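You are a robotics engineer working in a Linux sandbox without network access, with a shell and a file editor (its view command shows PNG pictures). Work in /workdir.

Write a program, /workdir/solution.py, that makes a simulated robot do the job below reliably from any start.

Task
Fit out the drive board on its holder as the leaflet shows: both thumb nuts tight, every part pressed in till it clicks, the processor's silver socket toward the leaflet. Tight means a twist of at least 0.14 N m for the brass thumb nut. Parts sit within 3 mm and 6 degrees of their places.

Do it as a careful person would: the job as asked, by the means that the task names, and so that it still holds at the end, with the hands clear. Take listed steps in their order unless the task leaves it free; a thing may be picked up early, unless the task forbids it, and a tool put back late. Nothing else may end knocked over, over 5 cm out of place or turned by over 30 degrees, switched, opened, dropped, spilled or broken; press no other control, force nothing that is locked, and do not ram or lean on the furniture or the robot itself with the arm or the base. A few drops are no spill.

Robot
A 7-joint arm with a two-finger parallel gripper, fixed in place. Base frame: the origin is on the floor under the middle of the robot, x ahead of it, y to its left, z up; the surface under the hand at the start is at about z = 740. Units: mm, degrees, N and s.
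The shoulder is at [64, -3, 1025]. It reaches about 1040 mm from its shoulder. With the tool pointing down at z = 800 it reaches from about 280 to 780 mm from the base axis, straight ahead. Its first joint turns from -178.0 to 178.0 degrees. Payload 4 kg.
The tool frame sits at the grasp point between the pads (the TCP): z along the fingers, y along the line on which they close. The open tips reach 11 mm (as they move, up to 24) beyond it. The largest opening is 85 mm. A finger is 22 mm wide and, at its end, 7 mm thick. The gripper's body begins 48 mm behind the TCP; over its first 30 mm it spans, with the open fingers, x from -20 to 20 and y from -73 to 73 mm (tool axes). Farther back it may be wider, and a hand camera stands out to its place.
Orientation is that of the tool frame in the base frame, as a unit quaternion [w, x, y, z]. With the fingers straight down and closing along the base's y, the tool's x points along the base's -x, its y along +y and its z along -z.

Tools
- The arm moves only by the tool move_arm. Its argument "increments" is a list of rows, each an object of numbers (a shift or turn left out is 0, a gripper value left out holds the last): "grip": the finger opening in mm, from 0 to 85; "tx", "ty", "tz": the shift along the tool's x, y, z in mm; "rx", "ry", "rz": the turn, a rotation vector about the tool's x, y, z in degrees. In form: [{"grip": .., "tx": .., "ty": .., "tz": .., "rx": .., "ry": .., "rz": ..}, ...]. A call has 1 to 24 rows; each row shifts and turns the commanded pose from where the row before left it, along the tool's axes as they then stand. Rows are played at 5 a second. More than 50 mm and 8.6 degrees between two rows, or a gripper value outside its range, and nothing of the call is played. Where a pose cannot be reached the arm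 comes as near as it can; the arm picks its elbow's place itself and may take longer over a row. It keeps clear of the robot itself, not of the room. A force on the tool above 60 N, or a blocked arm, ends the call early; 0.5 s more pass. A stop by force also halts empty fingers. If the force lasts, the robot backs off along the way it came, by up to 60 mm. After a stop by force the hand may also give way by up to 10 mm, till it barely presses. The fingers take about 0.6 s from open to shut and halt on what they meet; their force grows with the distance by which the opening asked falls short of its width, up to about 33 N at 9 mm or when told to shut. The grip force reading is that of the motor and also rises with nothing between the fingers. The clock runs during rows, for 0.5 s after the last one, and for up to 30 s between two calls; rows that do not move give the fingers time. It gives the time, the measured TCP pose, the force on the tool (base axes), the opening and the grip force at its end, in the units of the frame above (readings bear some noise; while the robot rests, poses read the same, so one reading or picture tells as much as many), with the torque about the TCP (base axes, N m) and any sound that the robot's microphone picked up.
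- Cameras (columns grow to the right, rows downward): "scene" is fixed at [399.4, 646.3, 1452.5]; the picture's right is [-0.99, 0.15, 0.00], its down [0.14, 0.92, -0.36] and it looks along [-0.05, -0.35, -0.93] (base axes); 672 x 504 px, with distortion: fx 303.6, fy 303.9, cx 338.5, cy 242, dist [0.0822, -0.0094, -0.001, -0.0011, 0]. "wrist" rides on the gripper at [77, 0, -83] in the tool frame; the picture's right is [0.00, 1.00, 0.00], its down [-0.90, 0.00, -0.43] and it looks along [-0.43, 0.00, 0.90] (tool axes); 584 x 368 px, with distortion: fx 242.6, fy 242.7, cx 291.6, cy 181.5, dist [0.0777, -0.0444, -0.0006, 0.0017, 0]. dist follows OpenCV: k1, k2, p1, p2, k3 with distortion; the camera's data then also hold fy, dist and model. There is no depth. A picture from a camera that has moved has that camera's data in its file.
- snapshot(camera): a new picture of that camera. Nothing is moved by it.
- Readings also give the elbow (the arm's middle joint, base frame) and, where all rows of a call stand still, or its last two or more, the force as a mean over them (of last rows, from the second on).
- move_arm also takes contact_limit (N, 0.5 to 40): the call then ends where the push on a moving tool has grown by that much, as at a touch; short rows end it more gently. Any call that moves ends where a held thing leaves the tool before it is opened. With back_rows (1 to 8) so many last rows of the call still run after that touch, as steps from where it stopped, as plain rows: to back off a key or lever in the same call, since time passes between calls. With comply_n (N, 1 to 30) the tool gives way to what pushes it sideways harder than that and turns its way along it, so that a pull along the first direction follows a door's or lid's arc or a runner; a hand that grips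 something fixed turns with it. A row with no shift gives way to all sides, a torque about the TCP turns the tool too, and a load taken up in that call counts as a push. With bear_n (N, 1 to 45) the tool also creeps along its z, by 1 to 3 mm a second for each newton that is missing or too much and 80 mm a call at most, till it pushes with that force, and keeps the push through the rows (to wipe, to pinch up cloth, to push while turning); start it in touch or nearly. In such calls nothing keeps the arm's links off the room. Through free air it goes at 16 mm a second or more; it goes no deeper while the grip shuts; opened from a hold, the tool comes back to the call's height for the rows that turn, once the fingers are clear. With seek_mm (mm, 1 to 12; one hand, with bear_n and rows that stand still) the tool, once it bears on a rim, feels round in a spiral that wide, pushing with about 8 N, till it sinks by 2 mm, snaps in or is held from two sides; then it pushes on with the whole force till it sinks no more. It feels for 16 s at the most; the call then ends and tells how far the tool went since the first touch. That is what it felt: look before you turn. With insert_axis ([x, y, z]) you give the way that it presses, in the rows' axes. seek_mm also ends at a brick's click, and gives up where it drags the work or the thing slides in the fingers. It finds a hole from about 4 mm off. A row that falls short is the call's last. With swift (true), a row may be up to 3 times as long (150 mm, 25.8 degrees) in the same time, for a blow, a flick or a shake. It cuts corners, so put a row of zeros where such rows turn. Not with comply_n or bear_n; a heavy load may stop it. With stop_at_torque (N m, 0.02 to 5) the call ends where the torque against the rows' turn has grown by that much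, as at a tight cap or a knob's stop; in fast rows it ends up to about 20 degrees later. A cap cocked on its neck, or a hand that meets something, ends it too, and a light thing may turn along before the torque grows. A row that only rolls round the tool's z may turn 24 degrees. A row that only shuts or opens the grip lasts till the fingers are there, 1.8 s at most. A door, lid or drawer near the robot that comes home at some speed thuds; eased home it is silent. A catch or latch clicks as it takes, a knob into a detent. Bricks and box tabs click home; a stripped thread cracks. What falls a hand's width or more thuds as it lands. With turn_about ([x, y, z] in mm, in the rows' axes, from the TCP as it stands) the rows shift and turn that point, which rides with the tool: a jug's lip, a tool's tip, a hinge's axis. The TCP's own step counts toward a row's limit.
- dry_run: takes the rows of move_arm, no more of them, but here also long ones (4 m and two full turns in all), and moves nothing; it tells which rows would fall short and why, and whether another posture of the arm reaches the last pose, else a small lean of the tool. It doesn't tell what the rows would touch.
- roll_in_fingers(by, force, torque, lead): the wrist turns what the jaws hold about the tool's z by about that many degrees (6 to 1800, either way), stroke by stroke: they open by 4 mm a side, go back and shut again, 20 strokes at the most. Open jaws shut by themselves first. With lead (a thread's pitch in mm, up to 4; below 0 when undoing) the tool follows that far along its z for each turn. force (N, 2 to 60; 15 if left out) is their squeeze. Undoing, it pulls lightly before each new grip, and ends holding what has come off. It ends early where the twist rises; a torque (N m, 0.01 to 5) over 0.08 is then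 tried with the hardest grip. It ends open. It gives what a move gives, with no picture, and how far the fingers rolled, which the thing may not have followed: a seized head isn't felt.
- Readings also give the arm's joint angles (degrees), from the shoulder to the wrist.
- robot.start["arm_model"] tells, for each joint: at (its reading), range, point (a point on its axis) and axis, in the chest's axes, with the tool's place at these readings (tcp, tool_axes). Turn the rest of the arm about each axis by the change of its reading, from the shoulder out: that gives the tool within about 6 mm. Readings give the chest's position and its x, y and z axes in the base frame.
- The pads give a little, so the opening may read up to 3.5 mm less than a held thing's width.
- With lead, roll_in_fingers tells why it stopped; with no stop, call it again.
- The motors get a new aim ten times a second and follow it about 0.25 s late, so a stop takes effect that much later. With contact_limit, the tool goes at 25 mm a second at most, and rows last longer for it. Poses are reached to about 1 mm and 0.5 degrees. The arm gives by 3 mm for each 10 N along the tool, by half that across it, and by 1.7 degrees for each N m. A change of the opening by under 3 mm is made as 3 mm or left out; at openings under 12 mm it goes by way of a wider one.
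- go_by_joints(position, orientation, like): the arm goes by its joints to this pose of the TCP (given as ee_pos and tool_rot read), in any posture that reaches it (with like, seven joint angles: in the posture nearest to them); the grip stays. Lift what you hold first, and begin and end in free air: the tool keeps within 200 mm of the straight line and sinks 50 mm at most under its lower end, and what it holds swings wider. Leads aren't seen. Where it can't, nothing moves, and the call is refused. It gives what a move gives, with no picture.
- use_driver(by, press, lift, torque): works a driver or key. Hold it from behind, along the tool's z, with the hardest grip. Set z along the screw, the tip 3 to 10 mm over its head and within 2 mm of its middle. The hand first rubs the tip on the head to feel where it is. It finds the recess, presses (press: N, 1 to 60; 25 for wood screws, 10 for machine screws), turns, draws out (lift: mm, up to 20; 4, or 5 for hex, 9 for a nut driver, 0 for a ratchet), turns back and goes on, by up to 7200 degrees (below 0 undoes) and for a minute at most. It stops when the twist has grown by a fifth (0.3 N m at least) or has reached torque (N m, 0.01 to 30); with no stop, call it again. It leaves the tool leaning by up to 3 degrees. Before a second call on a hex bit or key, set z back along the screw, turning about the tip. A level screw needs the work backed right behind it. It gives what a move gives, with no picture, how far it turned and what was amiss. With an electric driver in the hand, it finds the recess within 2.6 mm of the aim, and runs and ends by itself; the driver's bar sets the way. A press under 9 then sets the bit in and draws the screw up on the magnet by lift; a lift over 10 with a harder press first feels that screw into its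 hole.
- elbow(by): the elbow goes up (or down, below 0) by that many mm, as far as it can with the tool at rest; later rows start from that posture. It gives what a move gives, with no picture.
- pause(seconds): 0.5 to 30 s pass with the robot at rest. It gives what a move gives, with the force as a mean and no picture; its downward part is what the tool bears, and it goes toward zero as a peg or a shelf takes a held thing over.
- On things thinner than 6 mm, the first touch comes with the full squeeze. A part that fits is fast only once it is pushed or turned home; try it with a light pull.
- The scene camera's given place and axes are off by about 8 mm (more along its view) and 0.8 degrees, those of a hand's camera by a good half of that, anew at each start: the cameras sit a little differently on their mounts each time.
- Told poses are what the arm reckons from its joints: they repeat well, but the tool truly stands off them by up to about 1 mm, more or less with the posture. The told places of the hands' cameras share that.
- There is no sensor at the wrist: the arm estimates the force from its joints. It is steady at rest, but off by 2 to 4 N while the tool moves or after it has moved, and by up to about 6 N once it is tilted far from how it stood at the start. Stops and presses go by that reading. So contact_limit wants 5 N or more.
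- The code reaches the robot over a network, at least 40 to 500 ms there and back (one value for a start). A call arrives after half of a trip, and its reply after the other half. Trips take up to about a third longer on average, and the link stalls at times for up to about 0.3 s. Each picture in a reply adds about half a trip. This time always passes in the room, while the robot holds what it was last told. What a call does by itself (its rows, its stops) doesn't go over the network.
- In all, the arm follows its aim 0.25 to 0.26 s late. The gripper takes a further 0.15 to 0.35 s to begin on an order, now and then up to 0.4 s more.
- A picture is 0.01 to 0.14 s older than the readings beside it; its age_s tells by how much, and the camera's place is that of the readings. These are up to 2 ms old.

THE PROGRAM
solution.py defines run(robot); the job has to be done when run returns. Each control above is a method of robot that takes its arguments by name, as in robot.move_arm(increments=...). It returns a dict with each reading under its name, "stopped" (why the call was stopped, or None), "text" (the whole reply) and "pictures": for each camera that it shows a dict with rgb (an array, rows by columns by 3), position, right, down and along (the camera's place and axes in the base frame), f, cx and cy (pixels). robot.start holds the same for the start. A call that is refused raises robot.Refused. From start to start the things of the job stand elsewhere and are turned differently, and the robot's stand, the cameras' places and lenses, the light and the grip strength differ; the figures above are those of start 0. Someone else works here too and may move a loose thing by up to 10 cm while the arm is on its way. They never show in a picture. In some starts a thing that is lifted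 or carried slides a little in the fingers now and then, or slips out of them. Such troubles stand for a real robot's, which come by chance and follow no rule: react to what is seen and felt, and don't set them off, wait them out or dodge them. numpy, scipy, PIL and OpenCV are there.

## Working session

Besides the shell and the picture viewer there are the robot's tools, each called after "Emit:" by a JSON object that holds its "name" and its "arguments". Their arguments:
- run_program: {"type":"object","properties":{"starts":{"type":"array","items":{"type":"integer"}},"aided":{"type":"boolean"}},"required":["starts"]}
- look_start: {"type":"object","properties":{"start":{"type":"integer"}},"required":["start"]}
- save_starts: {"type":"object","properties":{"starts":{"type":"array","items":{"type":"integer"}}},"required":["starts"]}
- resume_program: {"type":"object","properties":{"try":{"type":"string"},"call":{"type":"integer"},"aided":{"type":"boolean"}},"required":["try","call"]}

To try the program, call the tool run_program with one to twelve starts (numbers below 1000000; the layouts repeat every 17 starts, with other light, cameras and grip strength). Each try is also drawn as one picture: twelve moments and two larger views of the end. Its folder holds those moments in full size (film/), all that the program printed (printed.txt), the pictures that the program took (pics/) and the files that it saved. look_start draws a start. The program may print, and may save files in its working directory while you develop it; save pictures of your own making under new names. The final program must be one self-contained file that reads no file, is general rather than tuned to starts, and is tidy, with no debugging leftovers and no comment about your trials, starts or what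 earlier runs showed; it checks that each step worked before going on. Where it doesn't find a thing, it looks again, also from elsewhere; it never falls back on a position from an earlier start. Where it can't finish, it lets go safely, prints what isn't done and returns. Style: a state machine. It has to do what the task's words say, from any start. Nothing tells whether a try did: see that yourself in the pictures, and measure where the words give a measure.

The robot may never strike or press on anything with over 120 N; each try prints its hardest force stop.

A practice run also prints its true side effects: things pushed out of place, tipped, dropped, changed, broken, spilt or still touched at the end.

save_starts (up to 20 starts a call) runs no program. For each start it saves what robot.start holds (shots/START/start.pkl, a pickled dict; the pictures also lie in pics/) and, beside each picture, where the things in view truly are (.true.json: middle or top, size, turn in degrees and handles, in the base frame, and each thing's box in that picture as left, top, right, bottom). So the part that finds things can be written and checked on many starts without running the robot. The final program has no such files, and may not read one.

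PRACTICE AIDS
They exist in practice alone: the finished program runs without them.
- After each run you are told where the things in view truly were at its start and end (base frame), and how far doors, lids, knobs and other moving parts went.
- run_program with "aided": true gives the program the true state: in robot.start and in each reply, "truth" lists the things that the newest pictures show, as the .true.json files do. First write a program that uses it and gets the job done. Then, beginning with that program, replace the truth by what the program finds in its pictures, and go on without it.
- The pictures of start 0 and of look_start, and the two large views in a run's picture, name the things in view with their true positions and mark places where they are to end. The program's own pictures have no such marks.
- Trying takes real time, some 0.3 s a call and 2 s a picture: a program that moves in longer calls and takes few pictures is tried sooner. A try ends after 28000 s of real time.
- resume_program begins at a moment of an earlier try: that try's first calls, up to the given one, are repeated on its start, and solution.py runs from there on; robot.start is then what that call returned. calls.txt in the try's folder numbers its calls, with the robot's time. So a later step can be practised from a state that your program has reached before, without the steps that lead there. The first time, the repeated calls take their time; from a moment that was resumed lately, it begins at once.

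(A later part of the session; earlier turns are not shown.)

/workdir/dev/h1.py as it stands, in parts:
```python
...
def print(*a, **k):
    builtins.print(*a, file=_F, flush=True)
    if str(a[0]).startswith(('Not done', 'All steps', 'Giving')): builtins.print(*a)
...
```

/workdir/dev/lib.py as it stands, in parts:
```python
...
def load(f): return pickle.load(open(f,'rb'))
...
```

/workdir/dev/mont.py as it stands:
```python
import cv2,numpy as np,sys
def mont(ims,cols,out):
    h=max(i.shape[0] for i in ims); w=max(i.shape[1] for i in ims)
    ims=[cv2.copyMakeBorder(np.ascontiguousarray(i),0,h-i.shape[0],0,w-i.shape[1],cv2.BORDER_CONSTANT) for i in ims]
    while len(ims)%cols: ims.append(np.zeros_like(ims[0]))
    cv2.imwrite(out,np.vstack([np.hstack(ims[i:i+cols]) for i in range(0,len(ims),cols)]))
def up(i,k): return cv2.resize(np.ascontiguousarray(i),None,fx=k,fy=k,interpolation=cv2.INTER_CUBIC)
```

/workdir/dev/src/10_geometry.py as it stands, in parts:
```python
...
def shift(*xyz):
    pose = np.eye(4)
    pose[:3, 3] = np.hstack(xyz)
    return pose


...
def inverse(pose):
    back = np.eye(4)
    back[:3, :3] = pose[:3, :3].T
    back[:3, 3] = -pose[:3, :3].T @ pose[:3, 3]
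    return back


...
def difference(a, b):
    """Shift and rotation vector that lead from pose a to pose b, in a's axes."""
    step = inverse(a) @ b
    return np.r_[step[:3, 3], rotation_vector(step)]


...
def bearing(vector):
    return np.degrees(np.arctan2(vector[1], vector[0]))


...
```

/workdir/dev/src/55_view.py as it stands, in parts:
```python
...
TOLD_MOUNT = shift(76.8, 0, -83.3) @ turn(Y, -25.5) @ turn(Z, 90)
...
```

```bash
cd /workdir/dev; cat src/10_geometry.py src/50_parts.py src/52_board.py src/55_view.py src/70_room.py
```

```text
import functools
import itertools
from collections import namedtuple

import cv2
import numpy as np
from scipy.spatial.transform import Rotation

# ---------------------------------------------------------------------------
# Geometry. Poses are 4 x 4 matrices; lengths are in mm and angles in degrees.
# ---------------------------------------------------------------------------

X, Y, Z = np.eye(3)


def shift(*xyz):
    pose = np.eye(4)
    pose[:3, 3] = np.hstack(xyz)
    return pose


def turn(axis, degrees=1.0):
    pose = np.eye(4)
    pose[:3, :3] = cv2.Rodrigues(np.radians(degrees) * np.asarray(axis, float))[0]
    return pose


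def inverse(pose):
    back = np.eye(4)
    back[:3, :3] = pose[:3, :3].T
    back[:3, 3] = -pose[:3, :3].T @ pose[:3, 3]
    return back


def carry(pose, points):
    return np.asarray(points, float) @ pose[:3, :3].T + pose[:3, 3]


def placed(pose, position):
    """The orientation of pose at another position."""
    moved = pose.copy()
    moved[:3, 3] = position
    return moved


def raised(pose, height):
    return shift(0, 0, height) @ pose


def rotation_vector(pose):
    return Rotation.from_matrix(pose[:3, :3]).as_rotvec(degrees=True)


def nudge(six):
    """The pose for a shift and a rotation vector."""
    return shift(six[:3]) @ turn(six[3:])


def difference(a, b):
    """Shift and rotation vector that lead from pose a to pose b, in a's axes."""
    step = inverse(a) @ b
    return np.r_[step[:3, 3], rotation_vector(step)]


def wrap(degrees):
    return (degrees + 180.0) % 360.0 - 180.0


def bearing(vector):
    return np.degrees(np.arctan2(vector[1], vector[0]))


def apart(a, b):
    """The level distance between two points."""
    return norm(a[:2] - b[:2])


def angle_between(a, b):
    return np.degrees(np.arccos(np.clip(a @ b, -1, 1)))


def lattice(x, y, z, step):
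    """Points that fill the box between these limits."""
    axes = [np.linspace(low, high, int(np.ceil((high - low) / step)) + 1) for low, high in (x, y, z)]
    return np.stack(np.meshgrid(*axes), -1).reshape(-1, 3)


def toward(degrees):
    return turn(Z, degrees)[:3, 0]


def norm(vector):
    return float(np.linalg.norm(vector))


def unit(vector):
    return np.asarray(vector, float) / norm(vector)


# ---------------------------------------------------------------------------
# The kit. A part's frame has its origin where it sits on its socket and the board's axes when seated.
# ---------------------------------------------------------------------------

def pin_rows(material, x, count, length):
    return [box(material, (side * x - 0.5, side * x + 0.5), (y - 0.55, y + 0.55), (-length, 0))
            for side in (-1, 1) for y in (np.arange(count) - (count - 1) / 2) * 2.54]


def headers(x, length):
    return [solid for side in (-x, x) for solid in (box("black", (side - 1.25, side + 1.25), length, (0, 2.5)),
                                                    box("solder", (side - 0.85, side + 0.85), length - 1, (4, 4.4)))]


def driver_shape(colour):
    fins = [box(colour, 10, (y - 0.7, y + 0.7), (6.2, 15.9)) for y in np.arange(-2, 3) * 3.15]
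    return Shape([box(colour, 15.2, 20.3, (2.5, 4)), box(colour, 10, 14, (4, 6.2))]
                 + fins + headers(6.35, 20.3) + pin_rows("pin", 6.35, 8, 6.4))


def wedges(diameter, z):
    rim = np.roll(disc("gleam", diameter, z, sides=20, phase=9)[1], 1, axis=0)
    return [("gleam", np.vstack([np.zeros(2), np.roll(rim, -i, axis=0)[:3]]), z) for i in range(0, 20, 2)]


NUT = Shape([disc("brass", 21, (5.4, 14), sides=20, phase=9), disc("brass", 12, (0, 5.4), sides=20, phase=9),
             disc("black", 5.8, (14.02, 14.04)), disc("black", 5.8, (-0.02, 0))] + wedges(21, (14, 14.02)))
BUZZER = Shape([disc("black", 17, (0, 12), sides=20, phase=9), disc("gold", 3, (12, 12.02), sides=8)]
               + [box("pin", (side * 3.5, side * 4.1), 7, (-6, 0)) for side in (-1, 1)])
KNOB = Shape([disc("grey", 18.7, (0, 15.7), sides=20, phase=9), disc("black", 14.6, (15.7, 16), sides=20),
              disc("black", 7, (-0.02, 0))])
RELAY = Shape([box("orange", 15.3, 18.8, (0, 15.3))] + pin_rows("steel", 5.1, 5, 6.6))
FUSE = Shape([box("yellow", 4.7, 18.8, (0, 12.2))] + [box("steel", 0.7, (side * 2, side * 7.4), (-6.9, 0)) for side in (-1, 1)])
TERMINAL = Shape([box("green", 20.7, 11.9, (0, 13.7)), box("green", 17.7, 7.5, (-7.9, 0))]
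                 + [box("black", (x - 1.8, x + 1.8), (-6.0, -5.95), (3.5, 8.2)) for x in (-7, 0, 7)]
                 + [disc("steel", 4, (13.7, 14.1), (x, 0), 8) for x in (-7, 0, 7)])
PROCESSOR = Shape([box("blue", 17.8, 42.7, (2.5, 4)), box("steel", 11, (-13.3, 5), (4, 7.2)),
                   box("steel", 7.7, (13.9, 22.8), (4, 7.4)), box("steel", 3.5, (-19.3, -16.1), (4, 5))]
                  + headers(7.62, 38) + [box("pin", (side * 7.3, side * 7.9), 36, (-6.6, 0)) for side in (-1, 1)])


def socket(width, length, height, slots, slot_width, slot_length):
    return [box("black", width, length, (0, height))] + [
        box("rubber", (x - slot_width / 2, x + slot_width / 2), slot_length, (height, height + 0.02)) for x in slots]


def frame(width, length, height, wall):
    return ([box("green", width, (side * length / 2, side * (length / 2 - wall)), (0, height)) for side in (-1, 1)]
            + [box("green", (side * width / 2, side * (width / 2 - wall)), length - 2 * wall, (0, height)) for side in (-1, 1)])


DRIVER_SOCKET = socket(19.1, 24.3, 8.5, (-6.35, 6.35), 3.1, 20)
TERMINAL_SOCKET = frame(23.05, 13.05, 9, 2)
SOCKETS = {
    (-66, 2): socket(21.5, 41.4, 8.3, (-7.62, 7.62), 3.4, 38.3),
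    (-44, 38): DRIVER_SOCKET,
    (-4, 38): DRIVER_SOCKET,
    (36, 38): DRIVER_SOCKET,
    (-30, 0): socket(13.9, 13.8, 7.9, (-3.8, 3.8), 3.2, 10.2),
    (42, -1): socket(16.5, 16.5, 8.05, (-5, 5), 3.3, 12.9),
    (72, -1): socket(9.45, 20.9, 9, (0,), 3.9, 16.9),
    (-32, -44): TERMINAL_SOCKET,
    (4, -44): TERMINAL_SOCKET,
    (42, -42): [box("steel", 11.7, 11.7, (0, 6.1)), box("white", 5.4, 4.1, (6.1, 16.3))],
}
BOARD_SIZE, BOARD_THICKNESS = np.array([170.0, 120.0]), 1.6
HEAT_SINK = box("steel", (-1, 15), 30, (0, 26))
BOARD = Shape([box("board", *BOARD_SIZE, (-BOARD_THICKNESS, 0)), HEAT_SINK]
              + [solid for at, solids in SOCKETS.items() for solid in shifted(solids, *at, 0)])

HOLDER_SIZE, HOLDER_THICKNESS, POST_TOP = np.array([191.7, 135.7]), 5.0, 18.0
POSTS = {(-76, 51): 0, (0, 22): 0, (0, -22): 0, (76, 51): 13, (-76, -51): 13, (76, -51): 6}


def post(at, stud):
    return [disc("brass", 10.3, (HOLDER_THICKNESS, POST_TOP), at, 6, 30)] + (
        [disc("steel", 4.8, (POST_TOP, POST_TOP + stud), at, 8)] if stud else [])


FUSE_REST = shifted([box("stone", 30, 36, (0, 8.5)), box("rubber", 3, 16, (8.5, 8.52))], 75.2, 120.2, 0)
HOLDER = Shape([box("black", *HOLDER_SIZE, (0, HOLDER_THICKNESS))] + FUSE_REST
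               + [solid for at, stud in POSTS.items() for solid in post(at, stud)])


# ---------------------------------------------------------------------------
# The wrist camera
# ---------------------------------------------------------------------------

TOLD_MOUNT = shift(76.8, 0, -83.3) @ turn(Y, -25.5) @ turn(Z, 90)


class Optics:
    """What is known of the wrist camera: its lens, its place on the hand and its blur."""

    def __init__(self, picture):
        self.lens, self.mount, self.blur = Lens(picture), TOLD_MOUNT, 0.7


class View:
    """A wrist picture, scaled so that the table is white, and the pose of the hand that took it."""

    def __init__(self, picture, optics):
        camera = shift(picture["position"])
        axes = np.array([picture["right"], picture["down"], picture["along"]], float).T
        camera[:3, :3] = Rotation.from_matrix(axes).as_matrix()
        self.hand, self.optics, self.lens = camera @ inverse(TOLD_MOUNT), optics, optics.lens
        image = picture["rgb"].astype(np.float32)
        samples = image[:FREE_ROWS:3, ::3].reshape(-1, 3)
        light = samples.mean(1)
        plain = (light > 0.6 * np.percentile(light, 95)) & (np.ptp(samples, axis=1) < 0.3 * light)
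        self.image = image / np.median(samples[plain] if plain.any() else samples, axis=0)
        self.ratio, self.busy = self.against_table()

    @property
    def camera(self):
        return self.hand @ self.optics.mount

    def sight(self, bodies=()):
        return Sight(self.image, self.lens, inverse(self.camera), self.optics.blur, bodies)

    def pixels(self, points):
        return self.lens.project(carry(inverse(self.camera), points))

    def shows(self, point, margin=0):
        column, row = self.pixels(point)
        return margin < column < self.lens.width - margin and margin < row < FREE_ROWS - margin

    def point(self, pixel, height):
        """Where the ray through a pixel meets the level plane at that height."""
        ray, origin = self.camera[:3, :3] @ self.lens.rays(pixel)[0], self.camera[:3, 3]
        return origin + ray * (height - origin[2]) / ray[2]

    def silhouette(self, bodies):
        """The pixels that these bodies cover."""
        mask = np.zeros(self.image.shape[:2], np.uint8)
        for shape, pose in bodies:
            for corners in np.split(carry(inverse(self.camera) @ pose, shape.corners), shape.first[1:]):
                ends = np.linspace(corners, np.roll(corners, 1, axis=0), 6).reshape(-1, 3)
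                if (ends[:, 2] > 20).any():
                    outline = self.lens.project(ends[ends[:, 2] > 20]).clip(-3e3, 3e3)
                    cv2.fillConvexPoly(mask, cv2.convexHull(np.round(outline).astype(np.int32)), 1)
        return mask > 0

    def against_table(self):
        """The picture over the bare table's local colour, and the pixels that show something else."""
        image = cv2.GaussianBlur(self.image, (0, 0), 0.7)
        small = cv2.resize(image, None, fx=0.25, fy=0.25, interpolation=cv2.INTER_AREA)
        bare = (colourfulness(small) < 0.08) & (abs(small.mean(2) - 0.95) < 0.25)
        table = cv2.resize(fill_in(small, bare, 4), image.shape[1::-1], interpolation=cv2.INTER_LINEAR)
        ratio = image / np.maximum(table, 0.3)
        light = ratio.mean(2)
        edges = cv2.morphologyEx(light, cv2.MORPH_GRADIENT, np.ones((3, 3))) > 0.16
        edged = cv2.erode(cv2.dilate(edges.astype(np.uint8), np.ones((5, 5))), np.ones((7, 7))) > 0
        return ratio, edged | (colourfulness(ratio) > 0.16) | (light < 0.62) | (light > 1.17)


def colourfulness(image):
    return np.ptp(image, axis=-1) / (image.mean(-1) + 0.15)


# ---------------------------------------------------------------------------
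# Where the hand can go
# ---------------------------------------------------------------------------

TIGHT, LOOSE, WIDE = 1, 4, 14
SPREAD = 9.0


def spread_for(width):
    """The opening with which the fingers go round a part."""
    return width + SPREAD


class Room:
    """The heights of everything on the table, widened by several margins."""

    def __init__(self, kinematics, ground, heights):
        self.kinematics, self.ground = kinematics, ground
        self.maps = {margin: cv2.dilate(heights, np.ones((2 * margin + 1,) * 2)) for margin in (TIGHT, LOOSE, WIDE)}
        self.maps[WIDE] = np.maximum(self.maps[WIDE], TABLE + PART_HEIGHT)

    def gap(self, pose, points, margin):
        """The least height of these points of the hand over what stands below them."""
        points = carry(pose, points)
        return float((points[:, 2] - self.maps[margin][tuple(self.ground.cells(points).T)]).min())

    def strain(self, tool, width):
        """How awkward it is to take or leave a part with the tool in this pose; infinite where it can't be done."""
        if abs(tool[2, 1]) > 0.15 or not -64 < lean_of(tool) < 46:
            return np.inf
        leeway = min(self.kinematics.leeway(tool), self.kinematics.leeway(raised(tool, max(10, TABLE + 90 - tool[2, 3]))))
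        points = hand_points(width, spread_for(width))
        if leeway < 0 or self.gap(tool, points, TIGHT) < 0:
            return np.inf
        return np.clip(-0.4 * self.gap(tool, points, LOOSE), 0, 5) + max(0, 20 - leeway) / 5

    def clears(self, pose, opening):
        return self.kinematics.leeway(pose) > 0 and self.gap(pose, hand_points(opening, opening), WIDE) > 4

    def lookout(self, spot, distance, opening, mount, like=None, swing=0):
        """A pose from which the camera has a spot in the free part of its picture.

        It is turned like the given pose if that can be, and otherwise looks as nearly from above as may be."""
        outward = bearing(spot - self.kinematics.shoulder) + swing
        options = [(70 * scale + abs(slant) + abs(turned) / 20, scale, downward(np.zeros(3), outward + turned, slant - 9), 0.3)
                   for scale in (1, 1.15, 1.35, 1.7) for slant in (0, -11, 11, -21, -31) for turned in range(-135, 136, 45)]
        if like is not None:
            options += [(scale - rise, scale, placed(like, np.zeros(3)), rise)
                        for scale in (1, 1.1, 1.25, 1.45) for rise in (0.25, 0.15, 0.08)]
        for _, scale, facing, rise in sorted(options, key=lambda option: option[0]):
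            pose = shift(spot - carry(facing @ mount, unit([0, -rise, 1]) * distance * scale)) @ facing
            if self.clears(pose, opening):
                return pose
        raise Interrupted("there is no room to look at a place")

    def route(self, start, end, points):
        """Poses from start to end: straight up, across by the joints over everything, and straight down."""
        sweep = self.kinematics.sweep(start, end)
        shares = np.linspace(0, 1, len(sweep))
        best = np.inf, None
        for inward in (0, 50, 110):
            path = [self.kinematics.drawn_in(placed(pose, (*pose[:2, 3], start[2, 3] + share * (end[2, 3] - start[2, 3]))),
                                             inward * np.sin(np.pi * share)) for pose, share in zip(sweep, shares)]
            checked = [a @ nudge(difference(a, b) * share) for a, b in zip(path, path[1:]) for share in np.arange(4) / 4]
            lifts = [(pose[2, 3], 10 - self.gap(pose, points, WIDE)) for pose in checked + [end]]
            level = max([height + lift for height, lift in lifts if lift > 0], default=TABLE)
            if level < best[0] - 25:
                best = level, [self.kinematics.drawn_in(raised(pose, max(0, level - pose[2, 3]))) for pose in path]
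            if level < TABLE + 130:
                break
        path = best[1]
        return path[:1] * (2 if path[0][2, 3] > start[2, 3] + 2 else 0) + path[1:] + path[-1:] + [end]

    def free_spots(self, start, end):
        """Bare places within easy reach, those most on the way from start to end first."""
        bare = cv2.distanceTransform((self.maps[TIGHT][::4, ::4] <= TABLE).astype(np.uint8), cv2.DIST_L2, 3) * 4
        spots = [(self.ground.spot(4 * row, 4 * column), bare[row, column])
                 for row, column in np.argwhere(bare[::5, ::5] > 28) * 5]
        spots = [(apart(spot, start) + apart(spot, end) / 2 - 4 * min(free, 55), spot) for spot, free in spots
                 if 400 < apart(spot, self.kinematics.shoulder) < 700]
        picked = []
        for _, spot in sorted(spots, key=lambda entry: entry[0]):
            if all(apart(spot, other) > 45 for other in picked):
                picked.append(spot)
                yield spot


# ---------------------------------------------------------------------------
# Planning a part's next move
# ---------------------------------------------------------------------------

# A part is taken in one pose and left in another: in its seat, or on the table where it is easier to take again.
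Move = namedtuple("Move", "cost grasp part goal to_seat")


def cheapest(options):
    return min(options, key=lambda option: option[0], default=(np.inf, None))


def pinches(shape, across, along, ups, cost):
    """Grasps that close and point along these axes of a part, and spare the table under it with each of ups upward.

    The less of the part's faces lies between the pads, the more a grasp costs."""
    extent = shape.corners @ across
    touched = shape.corners[(extent > extent.max() - 0.3) | (extent < extent.min() + 0.3)]
    faces = lattice(*zip(touched.min(0), touched.max(0)), 2)
    tool = shift(faces.mean(0) + across * ((extent.min() + extent.max()) / 2 - faces.mean(0) @ across))
    tool[:3, :3] = np.c_[np.cross(across, along), across, along]
    x, _, z = carry(inverse(tool), faces).T
    floors = [(shape.corners @ up).min() + min(1.8, np.ptp(shape.corners @ up) / 9) for up in ups]
    for offset, lift in itertools.product(np.arange(-9, 9.1, 1.5), (0, 5)):
        corners = carry(tool, [(offset - PAD, 0, 0), (offset + PAD, 0, 0)])
        depth = min(10, *[((corners @ up).min() - floor - lift) / -(up @ along) for up, floor in zip(ups, floors)])
        overlap = np.mean((abs(x - offset) < PAD) & (z < depth))
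        if overlap > 0.12:
            yield Grasp(tool @ shift(offset, 0, depth - tip_reach(np.ptp(extent))), round(np.ptp(extent), 1),
                        cost + 14 * (1 - np.sqrt(overlap)) + abs(offset) / 8 + lift / 5)


def level_axes(pose):
    """The part's axes that lie about level, made quite level, with how much closing along each counts against a plan."""
    up = pose[2, :3]
    return [(side * unit(axis - up * (axis @ up)), cost) for axis, cost in ((X, 0), (Y, 0), (Z, 8)) for side in (1, -1)
            if abs(axis @ up) < 0.3]


def shifting_grasps(kind, pose):
    """(grasp, rest) pairs that carry a part as it lies. One that is hemmed in may have to be taken askew."""
    up, rest = pose[2, :3], kind.resting(pose)
    axes = level_axes(pose)
    axes += [(carry(turn(up, angle), axes[0][0]), 14 + abs(wrap(4 * angle)) / 30) for angle in range(0, 360, 15) if angle % 90]
    for (across, cost), lean in itertools.product(axes, (0, -10, 10, -20, 20, -30, 30, -40, 40)):
        for grasp in pinches(kind.shape, across, carry(turn(across, -lean), -up), [up], cost + abs(lean) / 4):
            yield grasp, rest


def tipping_grasps(kind, pose):
    """(grasp, rest) pairs that tip a part about the closing axis onto a side from which it is nearer to being fitted."""
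    up = pose[2, :3]
    rests = {tuple(np.round((rest @ twin)[2, :3], 2) + 0): kind.resting(rest @ twin)
             for rest in kind.rests for twin in kind.twins if kind.slant(rest) < kind.slant(pose) - 30}
    for rest, (across, cost) in itertools.product(rests.values(), level_axes(pose)):
        angle = np.degrees(np.arctan2(np.cross(up, rest[2, :3]) @ across, up @ rest[2, :3]))
        if abs(rest[2, :3] @ across) < 0.05 and abs(angle) < 108:
            camera_low = min(44, abs(angle) / 2)
            lean = camera_low if angle < 0 else camera_low - angle
            grasps = pinches(kind.shape, across, carry(turn(across, -lean), -up), [up, rest[2, :3]], cost + kind.slant(rest) / 5)
            yield from [(grasp, rest) for grasp in sorted(grasps, key=lambda grasp: grasp.cost)[:1]]


class Planner:
    """Finds the move that brings a part nearest to its seat."""

    def __init__(self, room, kind, seat, board):
        self.room, self.kind, self.seat, self.fits = room, kind, seat, []
        for grasp in kind.grasps:
            cost, goal = cheapest((room.strain(raised(seat @ twin @ grasp.tool, 3.5), grasp.width)
                                   + (seat @ twin @ grasp.tool)[:3, 0] @ (seat - board)[:3, 3] / 25, seat @ twin)
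                                  for twin in kind.twins)
            if cost < np.inf:
                self.fits.append((grasp._replace(cost=grasp.cost + cost), goal))

    def taking(self, pose, grasp):
        """The cost of a grasp, and the one of the part's equivalent poses that it is best taken in."""
        twins = [pose @ twin for twin in self.kind.twins if self.kind.turns or abs(pose[2, 2]) > 0.99] or [pose]
        return cheapest((grasp.cost + self.room.strain(twin @ grasp.tool, grasp.width), twin) for twin in twins)

    def next_move(self, pose):
        move = cheapest(Move(cost, grasp, part, goal, True) for grasp, goal in self.fits
                        for cost, part in [self.taking(pose, grasp)])
        if move[0] == np.inf and self.kind is not BOARDS:
            picks = self.picks(pose, tipping_grasps) or self.picks(pose, shifting_grasps)
            move = cheapest(move for pick in picks for move in self.by_the_table(*pick))
        return move if move[0] < np.inf else None

    def picks(self, pose, ways):
        """The few best of these ways to take the part."""
        picks = {}
        for grasp, rest in sorted(ways(self.kind, pose), key=lambda way: way[0].cost):
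            key = tuple(np.round(grasp.tool[:3, :3].ravel(), 2) + 0)
            if key not in picks and len(picks) < 5:
                cost, part = self.taking(pose, grasp)
                if cost < np.inf:
                    picks[key] = cost, grasp, part, rest
        return list(picks.values())

    def by_the_table(self, cost, grasp, part, rest):
        """Moves that leave the part on a bare spot, in a pose from which the move after it can be made."""
        following = [then for then, _ in (self.fits if self.kind.slant(rest) < 10 else tipping_grasps(self.kind, rest))]
        moves, joints = [], self.room.kinematics.joints
        for spot in self.room.free_spots(part[:3, 3], self.seat[:3, 3]):
            goals = [shift(spot) @ turn(Z, yaw) @ rest for yaw in range(0, 360, 12)]
            goals = [(self.room.strain(goal @ grasp.tool, grasp.width), goal) for goal in goals]
            total, goal = cheapest((strain + norm(joints(goal @ grasp.tool) - joints(part @ grasp.tool)) / 40
                                    + cheapest(self.taking(goal, then) for then in following)[0], goal)
                                   for strain, goal in goals if strain < np.inf)
            if total < np.inf:
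                moves.append(Move(cost + total + len(moves) / 2, grasp, part, goal, False))
            if len(moves) == 4:
                break
        return moves
```

```bash
cd /workdir; ls runs | tail -5; ls runs/030_start2 | head -20; cut -c1-170 runs/030_start2/dbg.txt | sed -n 1,75p; cat dev/x3.py
```

```text
026_start5
027_start2
028_start2
029_start2
030_start2
calls.txt
dbg.txt
film
film.png
log.pkl
pics
printed.txt
solution.py
v000.png
v001.png
v002.png
v003.png
v004.png
v005.png
v006.png
v007.png
v008.png
v009.png
v010.png
v011.png
[8 v0] survey board
[43 v9] measure_holder board
   holder [620.13 194.7  739.98] [-7.4   1.01  6.08]
[108] plan board: FIT c7 w30 lean -0>-0 from [533.46 475.71] to [620.13 194.7 ]
   v22 refit (array([ 0.45,  0.05, -0.25,  0.04, -0.07, -0.  ]), 'err [ 0.29 -0.9  -0.48] yaw 106.0 tilt 0') flaw 0
   gripped 29.9 [ 0.01  0.    0.38  0.   -0.11  0.  ]
   v23 align share 0.77 [ 0.36 -0.28  0.39 -0.2   0.07  0.12] 29.9 err [ 0.09 -0.76 -0.22] yaw -90.0 tilt 0
   insert at [0.11 0.44 7.04] F [-0.5  0.6 -1. ] w 29.9
   lay_board at [0.38 0.63 0.36] F [0.2 1.  3.8] w 29.9
Fitted: board
   v25 want thumb nut at [647.24 381.06]: ('thumb nut', np.float64(0.08), 'up', array([0., 0., 1.])) 2 3.8s
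[146] plan first thumb nut: FIT c-4 w21 lean -0>-0 from [646.99 381.04] to [569.19 271.29]
   v26 refit (array([0.41, 0.5 , 0.  , 0.  , 0.  , 0.  ]), 'err [ 0.4  -0.46  0.03] yaw -108.0 tilt 0') flaw 0.08
   gripped 21.2 [0.08 0.   0.19 0.   0.   0.  ]
   v27 align share 0.79 [-0.18 -0.09 -0.07 -0.    0.02  0.02] 21.2 err [ 0.81 -0.37  0.09] yaw -169.0 tilt 1
   insert at [ 0.08 -0.63  6.11] F [ 0.4 -1.1 -0.8] w 21.2
   tighten at [ 0.35 -0.71  5.01] F [-2.6 -2.9  4.8] w 21.2
   roll (720.0, False) [ 0.36 -0.93 29.5 ] None [26.8, -106.9] [-0.44, -0.08, 0.05]
   roll (720.0, False) [ 0.36 -0.73 28.6 ] None [25.9, -107.9] [-0.29, -0.01, 0.29]
   roll (720.0, False) [-0.04 -0.23 26.1 ] None [25.6, -107.5] [-0.16, -0.21, 0.22]
   roll (21.0, True) [ 0.16 -0.33 27.2 ] the twist at the wrist rose to the torque asked for [-12.2, 16.5] [-0.05, -0.1, 0.26]
   roll (2.0, True) [ 0.56  1.07 27.7 ] the twist at the wrist rose to the torque asked for [-18.3, 36.4] [-0.34, -0.17, -0.03]
Fitted: first thumb nut
   v28 want thumb nut at [504.25 204.83]: ('thumb nut', np.float64(0.2), 'up', array([0., 0., 1.])) 2 4.4s
[383] plan second thumb nut: FIT c-4 w21 lean -0>-0 from [503.95 204.99] to [670.57 119.11]
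   v29 refit (array([0.23, 0.08, 0.  , 0.  , 0.  , 0.  ]), 'err [ 0.17 -0.93  0.03] yaw -150.0 tilt 0') flaw 0.1
   gripped 21.2 [-0.35 -0.   -0.13  0.    0.    0.  ]
   v30 align share 0.81 [ 0.25  0.16  0.1  -0.04 -0.01  0.06] 21.2 err [ 0.67 -0.71 -0.68] yaw -30.0 tilt 0
   insert at [0.31 0.12 6.65] F [-0.8 -0.5 -0.7] w 21.2
   tighten at [0.61 0.02 4.85] F [-3.3 -1.   4.4] w 21.2
   roll (720.0, False) [ 0.59 -0.67 29.96] None [26.2, -110.1] [-0.31, -0.15, 0.2]
   roll (720.0, False) [ 0.69  0.63 28.86] None [26.1, -110.1] [-0.16, -0.2, 0.22]
   roll (720.0, False) [ 1.19  0.23 27.16] None [25.5, -110.3] [-0.26, -0.28, 0.01]
   roll (11.0, True) [-0.11 -0.47 26.86] the twist at the wrist rose to the torque asked for [-8.9, 21.6] [-0.09, -0.11, 0.15]
Fitted: second thumb nut
   v31 want processor at [543.78  43.05]: ('processor', np.float64(0.43), 'up', array([0., 0., 1.])) 0 4.9s
[608] plan processor: FIT c3 w17.8 lean -0>-0 from [543.18  43.17] to [622.13 261.02]
   v32 refit (array([ 0.08, -0.4 ,  0.  ,  0.  ,  0.  , -0.27]), 'err [ 0.86 -0.74  0.  ] yaw 89.0 tilt 0') flaw 0.56
   gripped 18.0 [ 0.    0.05  0.68 -0.34  0.    0.  ]
   v33 align share 0.75 [-0.14 -0.18 -0.13 -0.1   0.04  0.03] 18.0 err [-0.32 -0.98 -0.51] yaw -91.0 tilt 0
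   insert at [ 0.7  -0.01  5.79] F [-1.1 -0.8  5.3] w 18.0
   insert at [1.44 0.19 6.59] F [-0.7 -0.8  5.8] w 18.0
   insert at [ 1.4  -0.05  6.29] F [-1.7 -2.   6.1] w 18.0
   insert at [ 0.54 -0.01  5.59] F [-0.7 -0.2  6.1] w 18.0
   insert at [0.1  0.03 5.69] F [0.6 0.6 6.4] w 18.0
   insert at [0.7  0.23 5.89] F [-0.1  0.5  5.6] w 18.0
   insert at [0.2  0.29 5.59] F [-1.5 -1.3  6.4] w 18.0
   insert at [2.34 0.39 6.49] F [-2.7 -2.   6.4] w 18.0
   insert at [1.62 1.33 6.69] F [-1.5  0.   7.5] w 18.0
   insert at [0.62 1.93 6.79] F [-3.1 -0.9  7.8] w 18.0
   insert at [1.04 0.25 6.19] F [-1.9 -2.8  7.3] w 18.0
   insert at [-1.48  1.23  6.79] F [-2.3 -1.7  9.2] w 18.0
   insert at [-1.92  0.03  6.69] F [-2.5 -0.5  8.2] w 18.0
   insert at [-0.64  0.07  5.69] F [-2.6  0.2  5.3] w 18.0
   insert at [-0.68 -1.67  6.59] F [-2.2 -1.7  8.6] w 18.0
   insert at [ 0.62 -1.37  6.59] F [-3.  -1.6  7.7] w 18.0
   insert at [ 1.9  -0.77  6.89] F [-0.4  0.1  5.5] w 18.0
Interrupted: the processor does not find its seat
[717 v34] recover processor
   v34 want processor at [542.65  42.87]: ('processor', np.float64(0.44), 'up', array([0., 0., 1.])) 0 5.3s
[732] plan processor: FIT c3 w17.8 lean -0>-0 from [542.9  43.1] to [621.93 261.16]
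   v35 refit (array([ 0.16, -0.  ,  0.  ,  0.  ,  0.  , -0.35]), 'err [ 0.18 -0.72  0.  ] yaw 89.0 tilt 0') flaw 0.52
   gripped 18.0 [-0.   -0.38 -0.41 -0.23  0.    0.  ]
   v36 align share 0.73 [-0.13 -0.09  0.23 -0.04  0.06 -0.04] 18.0 err [-0.21 -0.01 -1.88] yaw -91.0 tilt 0
   insert at [ 0.58 -0.02  4.41] F [-2.   0.1  4.4] w 18.0
   insert at [ 1.46 -0.02  4.71] F [-1.   0.1  3.8] w 18.0
   insert at [0.64 1.68 5.31] F [-2.   1.2  5.8] w 18.0
   insert at [ 0.48 -0.1   4.31] F [-1.2 -0.6  4.5] w 18.0
   insert at [-0.92 -0.16  4.91] F [-1.4 -0.3  3. ] w 18.0
   insert at [-0.72  0.12  4.41] F [-1.   2.4  4.8] w 18.0
   insert at [ 0.38 -0.18  4.51] F [0.4 1.1 3.7] w 18.0
   insert at [1.88 0.04 5.01] F [-1.9  0.3  6.1] w 18.0
   insert at [2.28 0.68 5.11] F [-0.3 -1.2  4.4] w 18.0
   insert at [1.42 1.84 5.21] F [-1.4 -1.8  5.8] w 18.0
   insert at [-0.46  1.68  5.11] F [-2.2 -1.8  6.7] w 18.0


def run(robot):
    def snap(n):
        r=robot.snapshot(camera='wrist'); cv2.imwrite(n+'.png',r['pictures']['wrist']['rgb'][:,:,::-1]); print([(t['centre'],t['yaw'],t['tilt']) for t in r['truth'] if 'nut' in t['name']][-1])
    def say(r): print([v for k,v in r.items() if k in ('t','ee_pos','tool_rot','force','gripper_width','stopped','heard','fingers rolled','strokes','joint angles')], r['text'].split('\n')[-1][-60:])
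    say(robot.start)
    for i,by in enumerate((30,60,90,120,240)):
        say(robot.roll_in_fingers(by=by, force=15, torque=0.2, lead=0.8)); snap('b%d'%i)
```

```bash
cd /workdir/dev; cat lib.py; cat > y1.py <<'E'
from lib import *
L=pickle.load(open('../runs/030_start2/log.pkl','rb'))
for i,l in enumerate(L):
    if l['name'] not in('align','pick'): continue
    cam=shift(l['pic']['position']); cam[:3,:3]=Rotation.from_matrix(np.array([l['pic']['right'],l['pic']['down'],l['pic']['along']],float).T).as_matrix()
    hand=cam@inverse(TOLD_MOUNT)
    T=[(t['name'][:9],t['yaw'],t['tilt']) for t in l['truth'] if 'proc' in t['name'] or 'board' in t['name'] or 'holder' in t['name']]
    print(i,l['name'],l['step'],'holder %.2f'%bearing(l['holder'][:3,0]),'board %.2f'%bearing(l['board'][:3,0]) if l['board'] is not None else None,
      'held %.2f'%bearing((hand@l['hold'])[:3,0]) if l['hold'] is not None else 'part %.2f'%bearing(l['taken'][:3,0]), T)
print(difference(TOLD_MOUNT,l['mount']))
print(L[33]['truth'][:3])
E
OMP_NUM_THREADS=1 python3 y1.py; grep -n "" ../runs/030_start2/calls.txt | awk 'NR>88 && NR<135' | cut -c1-110
```

```text
import glob,pickle,os,sys,time,json
for _f in sorted(glob.glob('/workdir/dev/src/*.py')): exec(compile(open(_f).read(),_f,'exec'))
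from scipy.optimize import least_squares
from mont import mont,up
np.set_printoptions(suppress=True,precision=2,linewidth=170)
def told_cam(p):
    R=np.array([p['right'],p['down'],p['along']],float).T; u,_,vt=np.linalg.svd(R)
    T=np.eye(4); T[:3,:3]=u@vt; T[:3,3]=p['position']; return T
def told_tool(p):
    q=p['tool_rot']; T=np.eye(4); T[:3,:3]=Rotation.from_quat([*q[1:],q[0]]).as_matrix(); T[:3,3]=p['ee_pos']; return T
NOM=shift(76.8,0,-83.3)@turn(Y,-25.5)@turn(Z,90)
def norm_img(rgb):
    im=rgb.astype(np.float32); s=im[:200:3,::3].reshape(-1,3)
    l=s.mean(1); sat=(s.max(1)-s.min(1))/(l+1)
    ok=(l>0.6*np.percentile(l,95))&(sat<0.3)
    return im/np.median(s[ok],0)
def show(patch,k=5):
    h,w=patch.image.shape[:2]
    model=patch.image-patch.residual.reshape(h,w,3)
    im=np.hstack([patch.image,model,0.7+patch.residual.reshape(h,w,3)*1.5])
    return up(np.clip(im*170,0,255).astype(np.uint8)[:,:,::-1],k)
MOUNT0=shift(3.29,2.99,-5.88)@NOM@turn([-0.13,-0.18,0.17])
def lens_of(p,d=(-0.29,-0.79,-1.08)):
    l=Lens(p); l.focal=l.focal+d[0]; l.centre=l.centre+d[1:3]; return l
def cam0(p): return told_cam(p)@inverse(NOM)@MOUNT0
def load(f): return pickle.load(open(f,'rb'))
def ortho(im,lens,pose,xr,yr,z,k):
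    xs=np.arange(xr[0],xr[1],1/k); ys=np.arange(yr[1],yr[0],-1/k); gx,gy=np.meshgrid(xs,ys)
    u=lens.project(carry(pose,np.dstack([gx,gy,gx*0+z]))).astype(np.float32)
    o=cv2.remap(im,u,None,cv2.INTER_CUBIC); o[u[...,1]>215]=0; return o
def fit_shape(make,q,views,pose0,free=None,iters=12,step=0.25,margin=9,per_view=0.25,out=None,posefn=None,npose=0,gap0=3):
    """make(q)->Shape; views: sights; pose = posefn(q) or pose0. Each view may shift by per_view mm (sigma)."""
    q=np.array(q,float); free=list(range(len(q))) if free is None else free
    PF=posefn or (lambda q:pose0)
    off=np.zeros((len(views),2)); q0=q.copy()
    def pv(k,q,o): return shift(views[k].eye[:2,:3].T@o)@PF(q)
    for it in range(iters):
        sh=make(q); n=len(free); N=n+2*len(views); A=np.zeros((N,N)); b=np.zeros(N); cost=0; pts=[]
        var=[]
        for i in free:
            d=np.zeros(len(q)); d[i]=step; var.append([(make(q+s*d),q+s*d) for s in (1,-1)])
        for k,v in enumerate(views):
            pt=Patch(v,sh,pv(k,q,off[k]),margin)
            if not pt.usable: continue
            cost+=pt.compare(pv(k,q,off[k]),gap0 if it<iters/2 else 1.5); pts.append(pt)
            def dr(s,pose): return pt.window.painted([(s,v.eye@pose)]+pt.others,pt.order,pt.colours,pt.background).reshape(-1,3)
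            S=[(dr(a[0],pv(k,a[1],off[k]))-dr(c[0],pv(k,c[1],off[k])))/(2*step) for a,c in var]
            S+=[(dr(sh,pv(k,q,off[k]+e))-dr(sh,pv(k,q,off[k]-e)))/0.5 for e in np.eye(2)*0.25]
            S=np.stack(S,-1); W=(S/(1+pt.errors[:,None,None])).reshape(-1,n+2)/MISFIT**2
            idx=list(range(n))+[n+2*k,n+2*k+1]
            A[np.ix_(idx,idx)]+=W.T@S.reshape(-1,n+2); b[idx]+=W.T@pt.residual.ravel()
        A[n:,n:]+=np.eye(N-n)/per_view**2; b[n:]-=off.ravel()/per_view**2
        A[:n,:n]+=np.eye(n)*2; b[:n]-=0.3*(q-q0)[free]
        d=np.linalg.solve(A,b)*1.3; d=np.clip(d,-0.8,0.8); q[free]+=d[:n]; off+=d[n:].reshape(-1,2)
    print('cost',round(cost),'q',q.round(2),'off',np.abs(off).mean().round(2))
    return q,pts
RUNS={s:glob.glob(f'/workdir/runs/02[345]_start{s}')[0] for s in range(17)}
def views_of(s,pre,optics=None):
    P=[load(f) for f in sorted(glob.glob(f'{RUNS[s]}/{pre}[0-9]*.pkl'))]; o=optics or Optics(P[0]); V=[View(p,o) for p in P]
    for v,p in zip(V,P): v.p=p
    return V
def bgr(im,k=170): return np.clip(im*k,0,255).astype(np.uint8)[:,:,::-1]

def optics_of(s):
    o=Optics(load(RUNS[s]+'/s0.pkl')); o.mount,H=load(f'/workdir/dev/cal_{s}.pkl'); return o,H
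KINDS={'nut':NUTS,'processor':PROCESSORS,'red':RED_DRIVER,'purple':PURPLE_DRIVER,'white':WHITE_DRIVER,'relay':RELAYS,'buzzer':BUZZERS,'fuse':FUSES,'terminal':TERMINALS,'knob':KNOBS}
def kind_of(name): return next((k for n,k in KINDS.items() if n in name),None)
22 pick 0 holder -89.95 board 106.27 part 106.27 [('green dri', 106.0, 0), ('blue proc', 89.0, 0)]
23 align 0 holder -89.95 None held -89.98 [('green dri', -90.0, 0), ('blue proc', 89.0, 0), ('board lea', -90.0, 0)]
26 pick 1 holder -89.95 board -90.21 part 0.00 [('green dri', -90.0, 0), ('blue proc', 89.0, 0), ('board lea', -90.0, 0)]
27 align 1 holder -89.95 board -90.21 held -60.11 [('green dri', -90.0, 0), ('blue proc', 89.0, 0), ('board lea', -90.0, 0)]
29 pick 2 holder -89.95 board -90.19 part 0.00 [('green dri', -90.0, 0), ('blue proc', 89.0, 0)]
30 align 2 holder -89.95 board -90.19 held 119.72 [('green dri', -90.0, 0), ('blue proc', 89.0, 0), ('board lea', -90.0, 0)]
32 pick 3 holder -89.95 board -90.13 part 89.24 [('green dri', -90.0, 0), ('blue proc', 89.0, 0)]
33 align 3 holder -89.95 board -90.13 held -90.61 [('green dri', -90.0, 0), ('blue proc', -91.0, 0), ('board lea', -90.0, 0)]
35 pick 3 holder -89.95 board -90.09 part 89.34 [('green dri', -90.0, 0), ('blue proc', 89.0, 0)]
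36 align 3 holder -89.95 board -90.09 held -90.79 [('green dri', -90.0, 0), ('blue proc', -91.0, 0), ('board lea', -90.0, 0)]
38 pick 3 holder -89.95 board -90.13 part 89.26 [('green dri', -90.0, 0), ('blue proc', 89.0, 0)]
39 align 3 holder -89.95 board -90.13 held -90.67 [('green dri', -90.0, 0), ('blue proc', -91.0, 0), ('board lea', -90.0, 0)]
41 pick 3 holder -89.95 board -90.13 part 88.50 [('green dri', -90.0, 0), ('blue proc', 89.0, 0)]
42 align 3 holder -89.95 board -90.13 held -90.78 [('green dri', -90.0, 0), ('blue proc', -91.0, 1), ('board lea', -90.0, 0)]
44 pick 3 holder -89.95 board -90.12 part 88.23 [('green dri', -90.0, 0), ('blue proc', 88.0, 0)]
45 align 3 holder -89.95 board -90.12 held -90.97 [('green dri', -90.0, 0), ('blue proc', -91.0, 1), ('board lea', -90.0, 0)]
47 pick 3 holder -89.95 board -90.15 part 88.35 [('green dri', -90.0, 0), ('blue proc', 88.0, 0)]
[ 1.01  4.06  8.67  0.25  0.16 -0.05]
[{'name': 'green drive board', 'centre': [620.0, 196.0, 772.0], 'size': [170.0, 120.0, 28.0], 'yaw': -90.0, 'tilt': 0, 'foot_top_z': [758.0, 786.0]}, {'name': 'brass thumb nut', 'centre': [671.0, 119.0, 767.0], 'size': [21.0, 21.0, 14.0], 'yaw': -54.0, 'tilt': 0, 'foot_top_z': [760.0, 774.0]}, {'name': 'brass thumb nut', 'centre': [569.0, 271.0, 767.0], 'size': [21.0, 21.0, 14.0], 'yaw': 165.0, 'tilt': 0, 'foot_top_z': [760.0, 774.0]}]
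89:89 169.2 s move_arm
90:90 170.0 s move_arm
91:91 170.8 s move_arm
92:92 172.0 s move_arm
93:93 172.9 s move_arm
94:94 173.7 s move_arm
95:95 174.9 s move_arm
96:96 179.2 s move_arm
97:97 180.0 s move_arm
98:98 180.8 s move_arm
99:99 181.6 s move_arm
100:100 182.3 s move_arm
101:101 183.1 s move_arm
102:102 232.1 s roll_in_fingers
103:103 237.5 s move_arm
104:104 238.3 s move_arm
105:105 239.1 s move_arm
106:106 239.9 s move_arm
107:107 240.7 s move_arm
108:108 289.0 s roll_in_fingers
109:109 294.4 s move_arm
110:110 295.2 s move_arm
111:111 343.6 s roll_in_fingers
112:112 348.9 s move_arm
113:113 349.7 s move_arm
114:114 350.5 s move_arm
115:115 363.1 s roll_in_fingers
116:116 364.9 s move_arm
117:117 365.7 s move_arm
118:118 366.5 s move_arm
119:119 367.3 s move_arm
120:120 368.1 s move_arm
121:121 379.4 s roll_in_fingers
122:122 382.9 s move_arm
123:123 383.0 s snapshot
124:124 389.8 s move_arm
125:125 389.9 s snapshot
126:126 391.7 s move_arm
127:127 393.3 s move_arm
128:128 394.1 s move_arm
129:129 394.9 s move_arm
130:130 395.6 s move_arm
131:131 396.4 s move_arm
132:132 397.6 s move_arm
133:133 398.8 s move_arm
134:134 404.3 s move_arm
```

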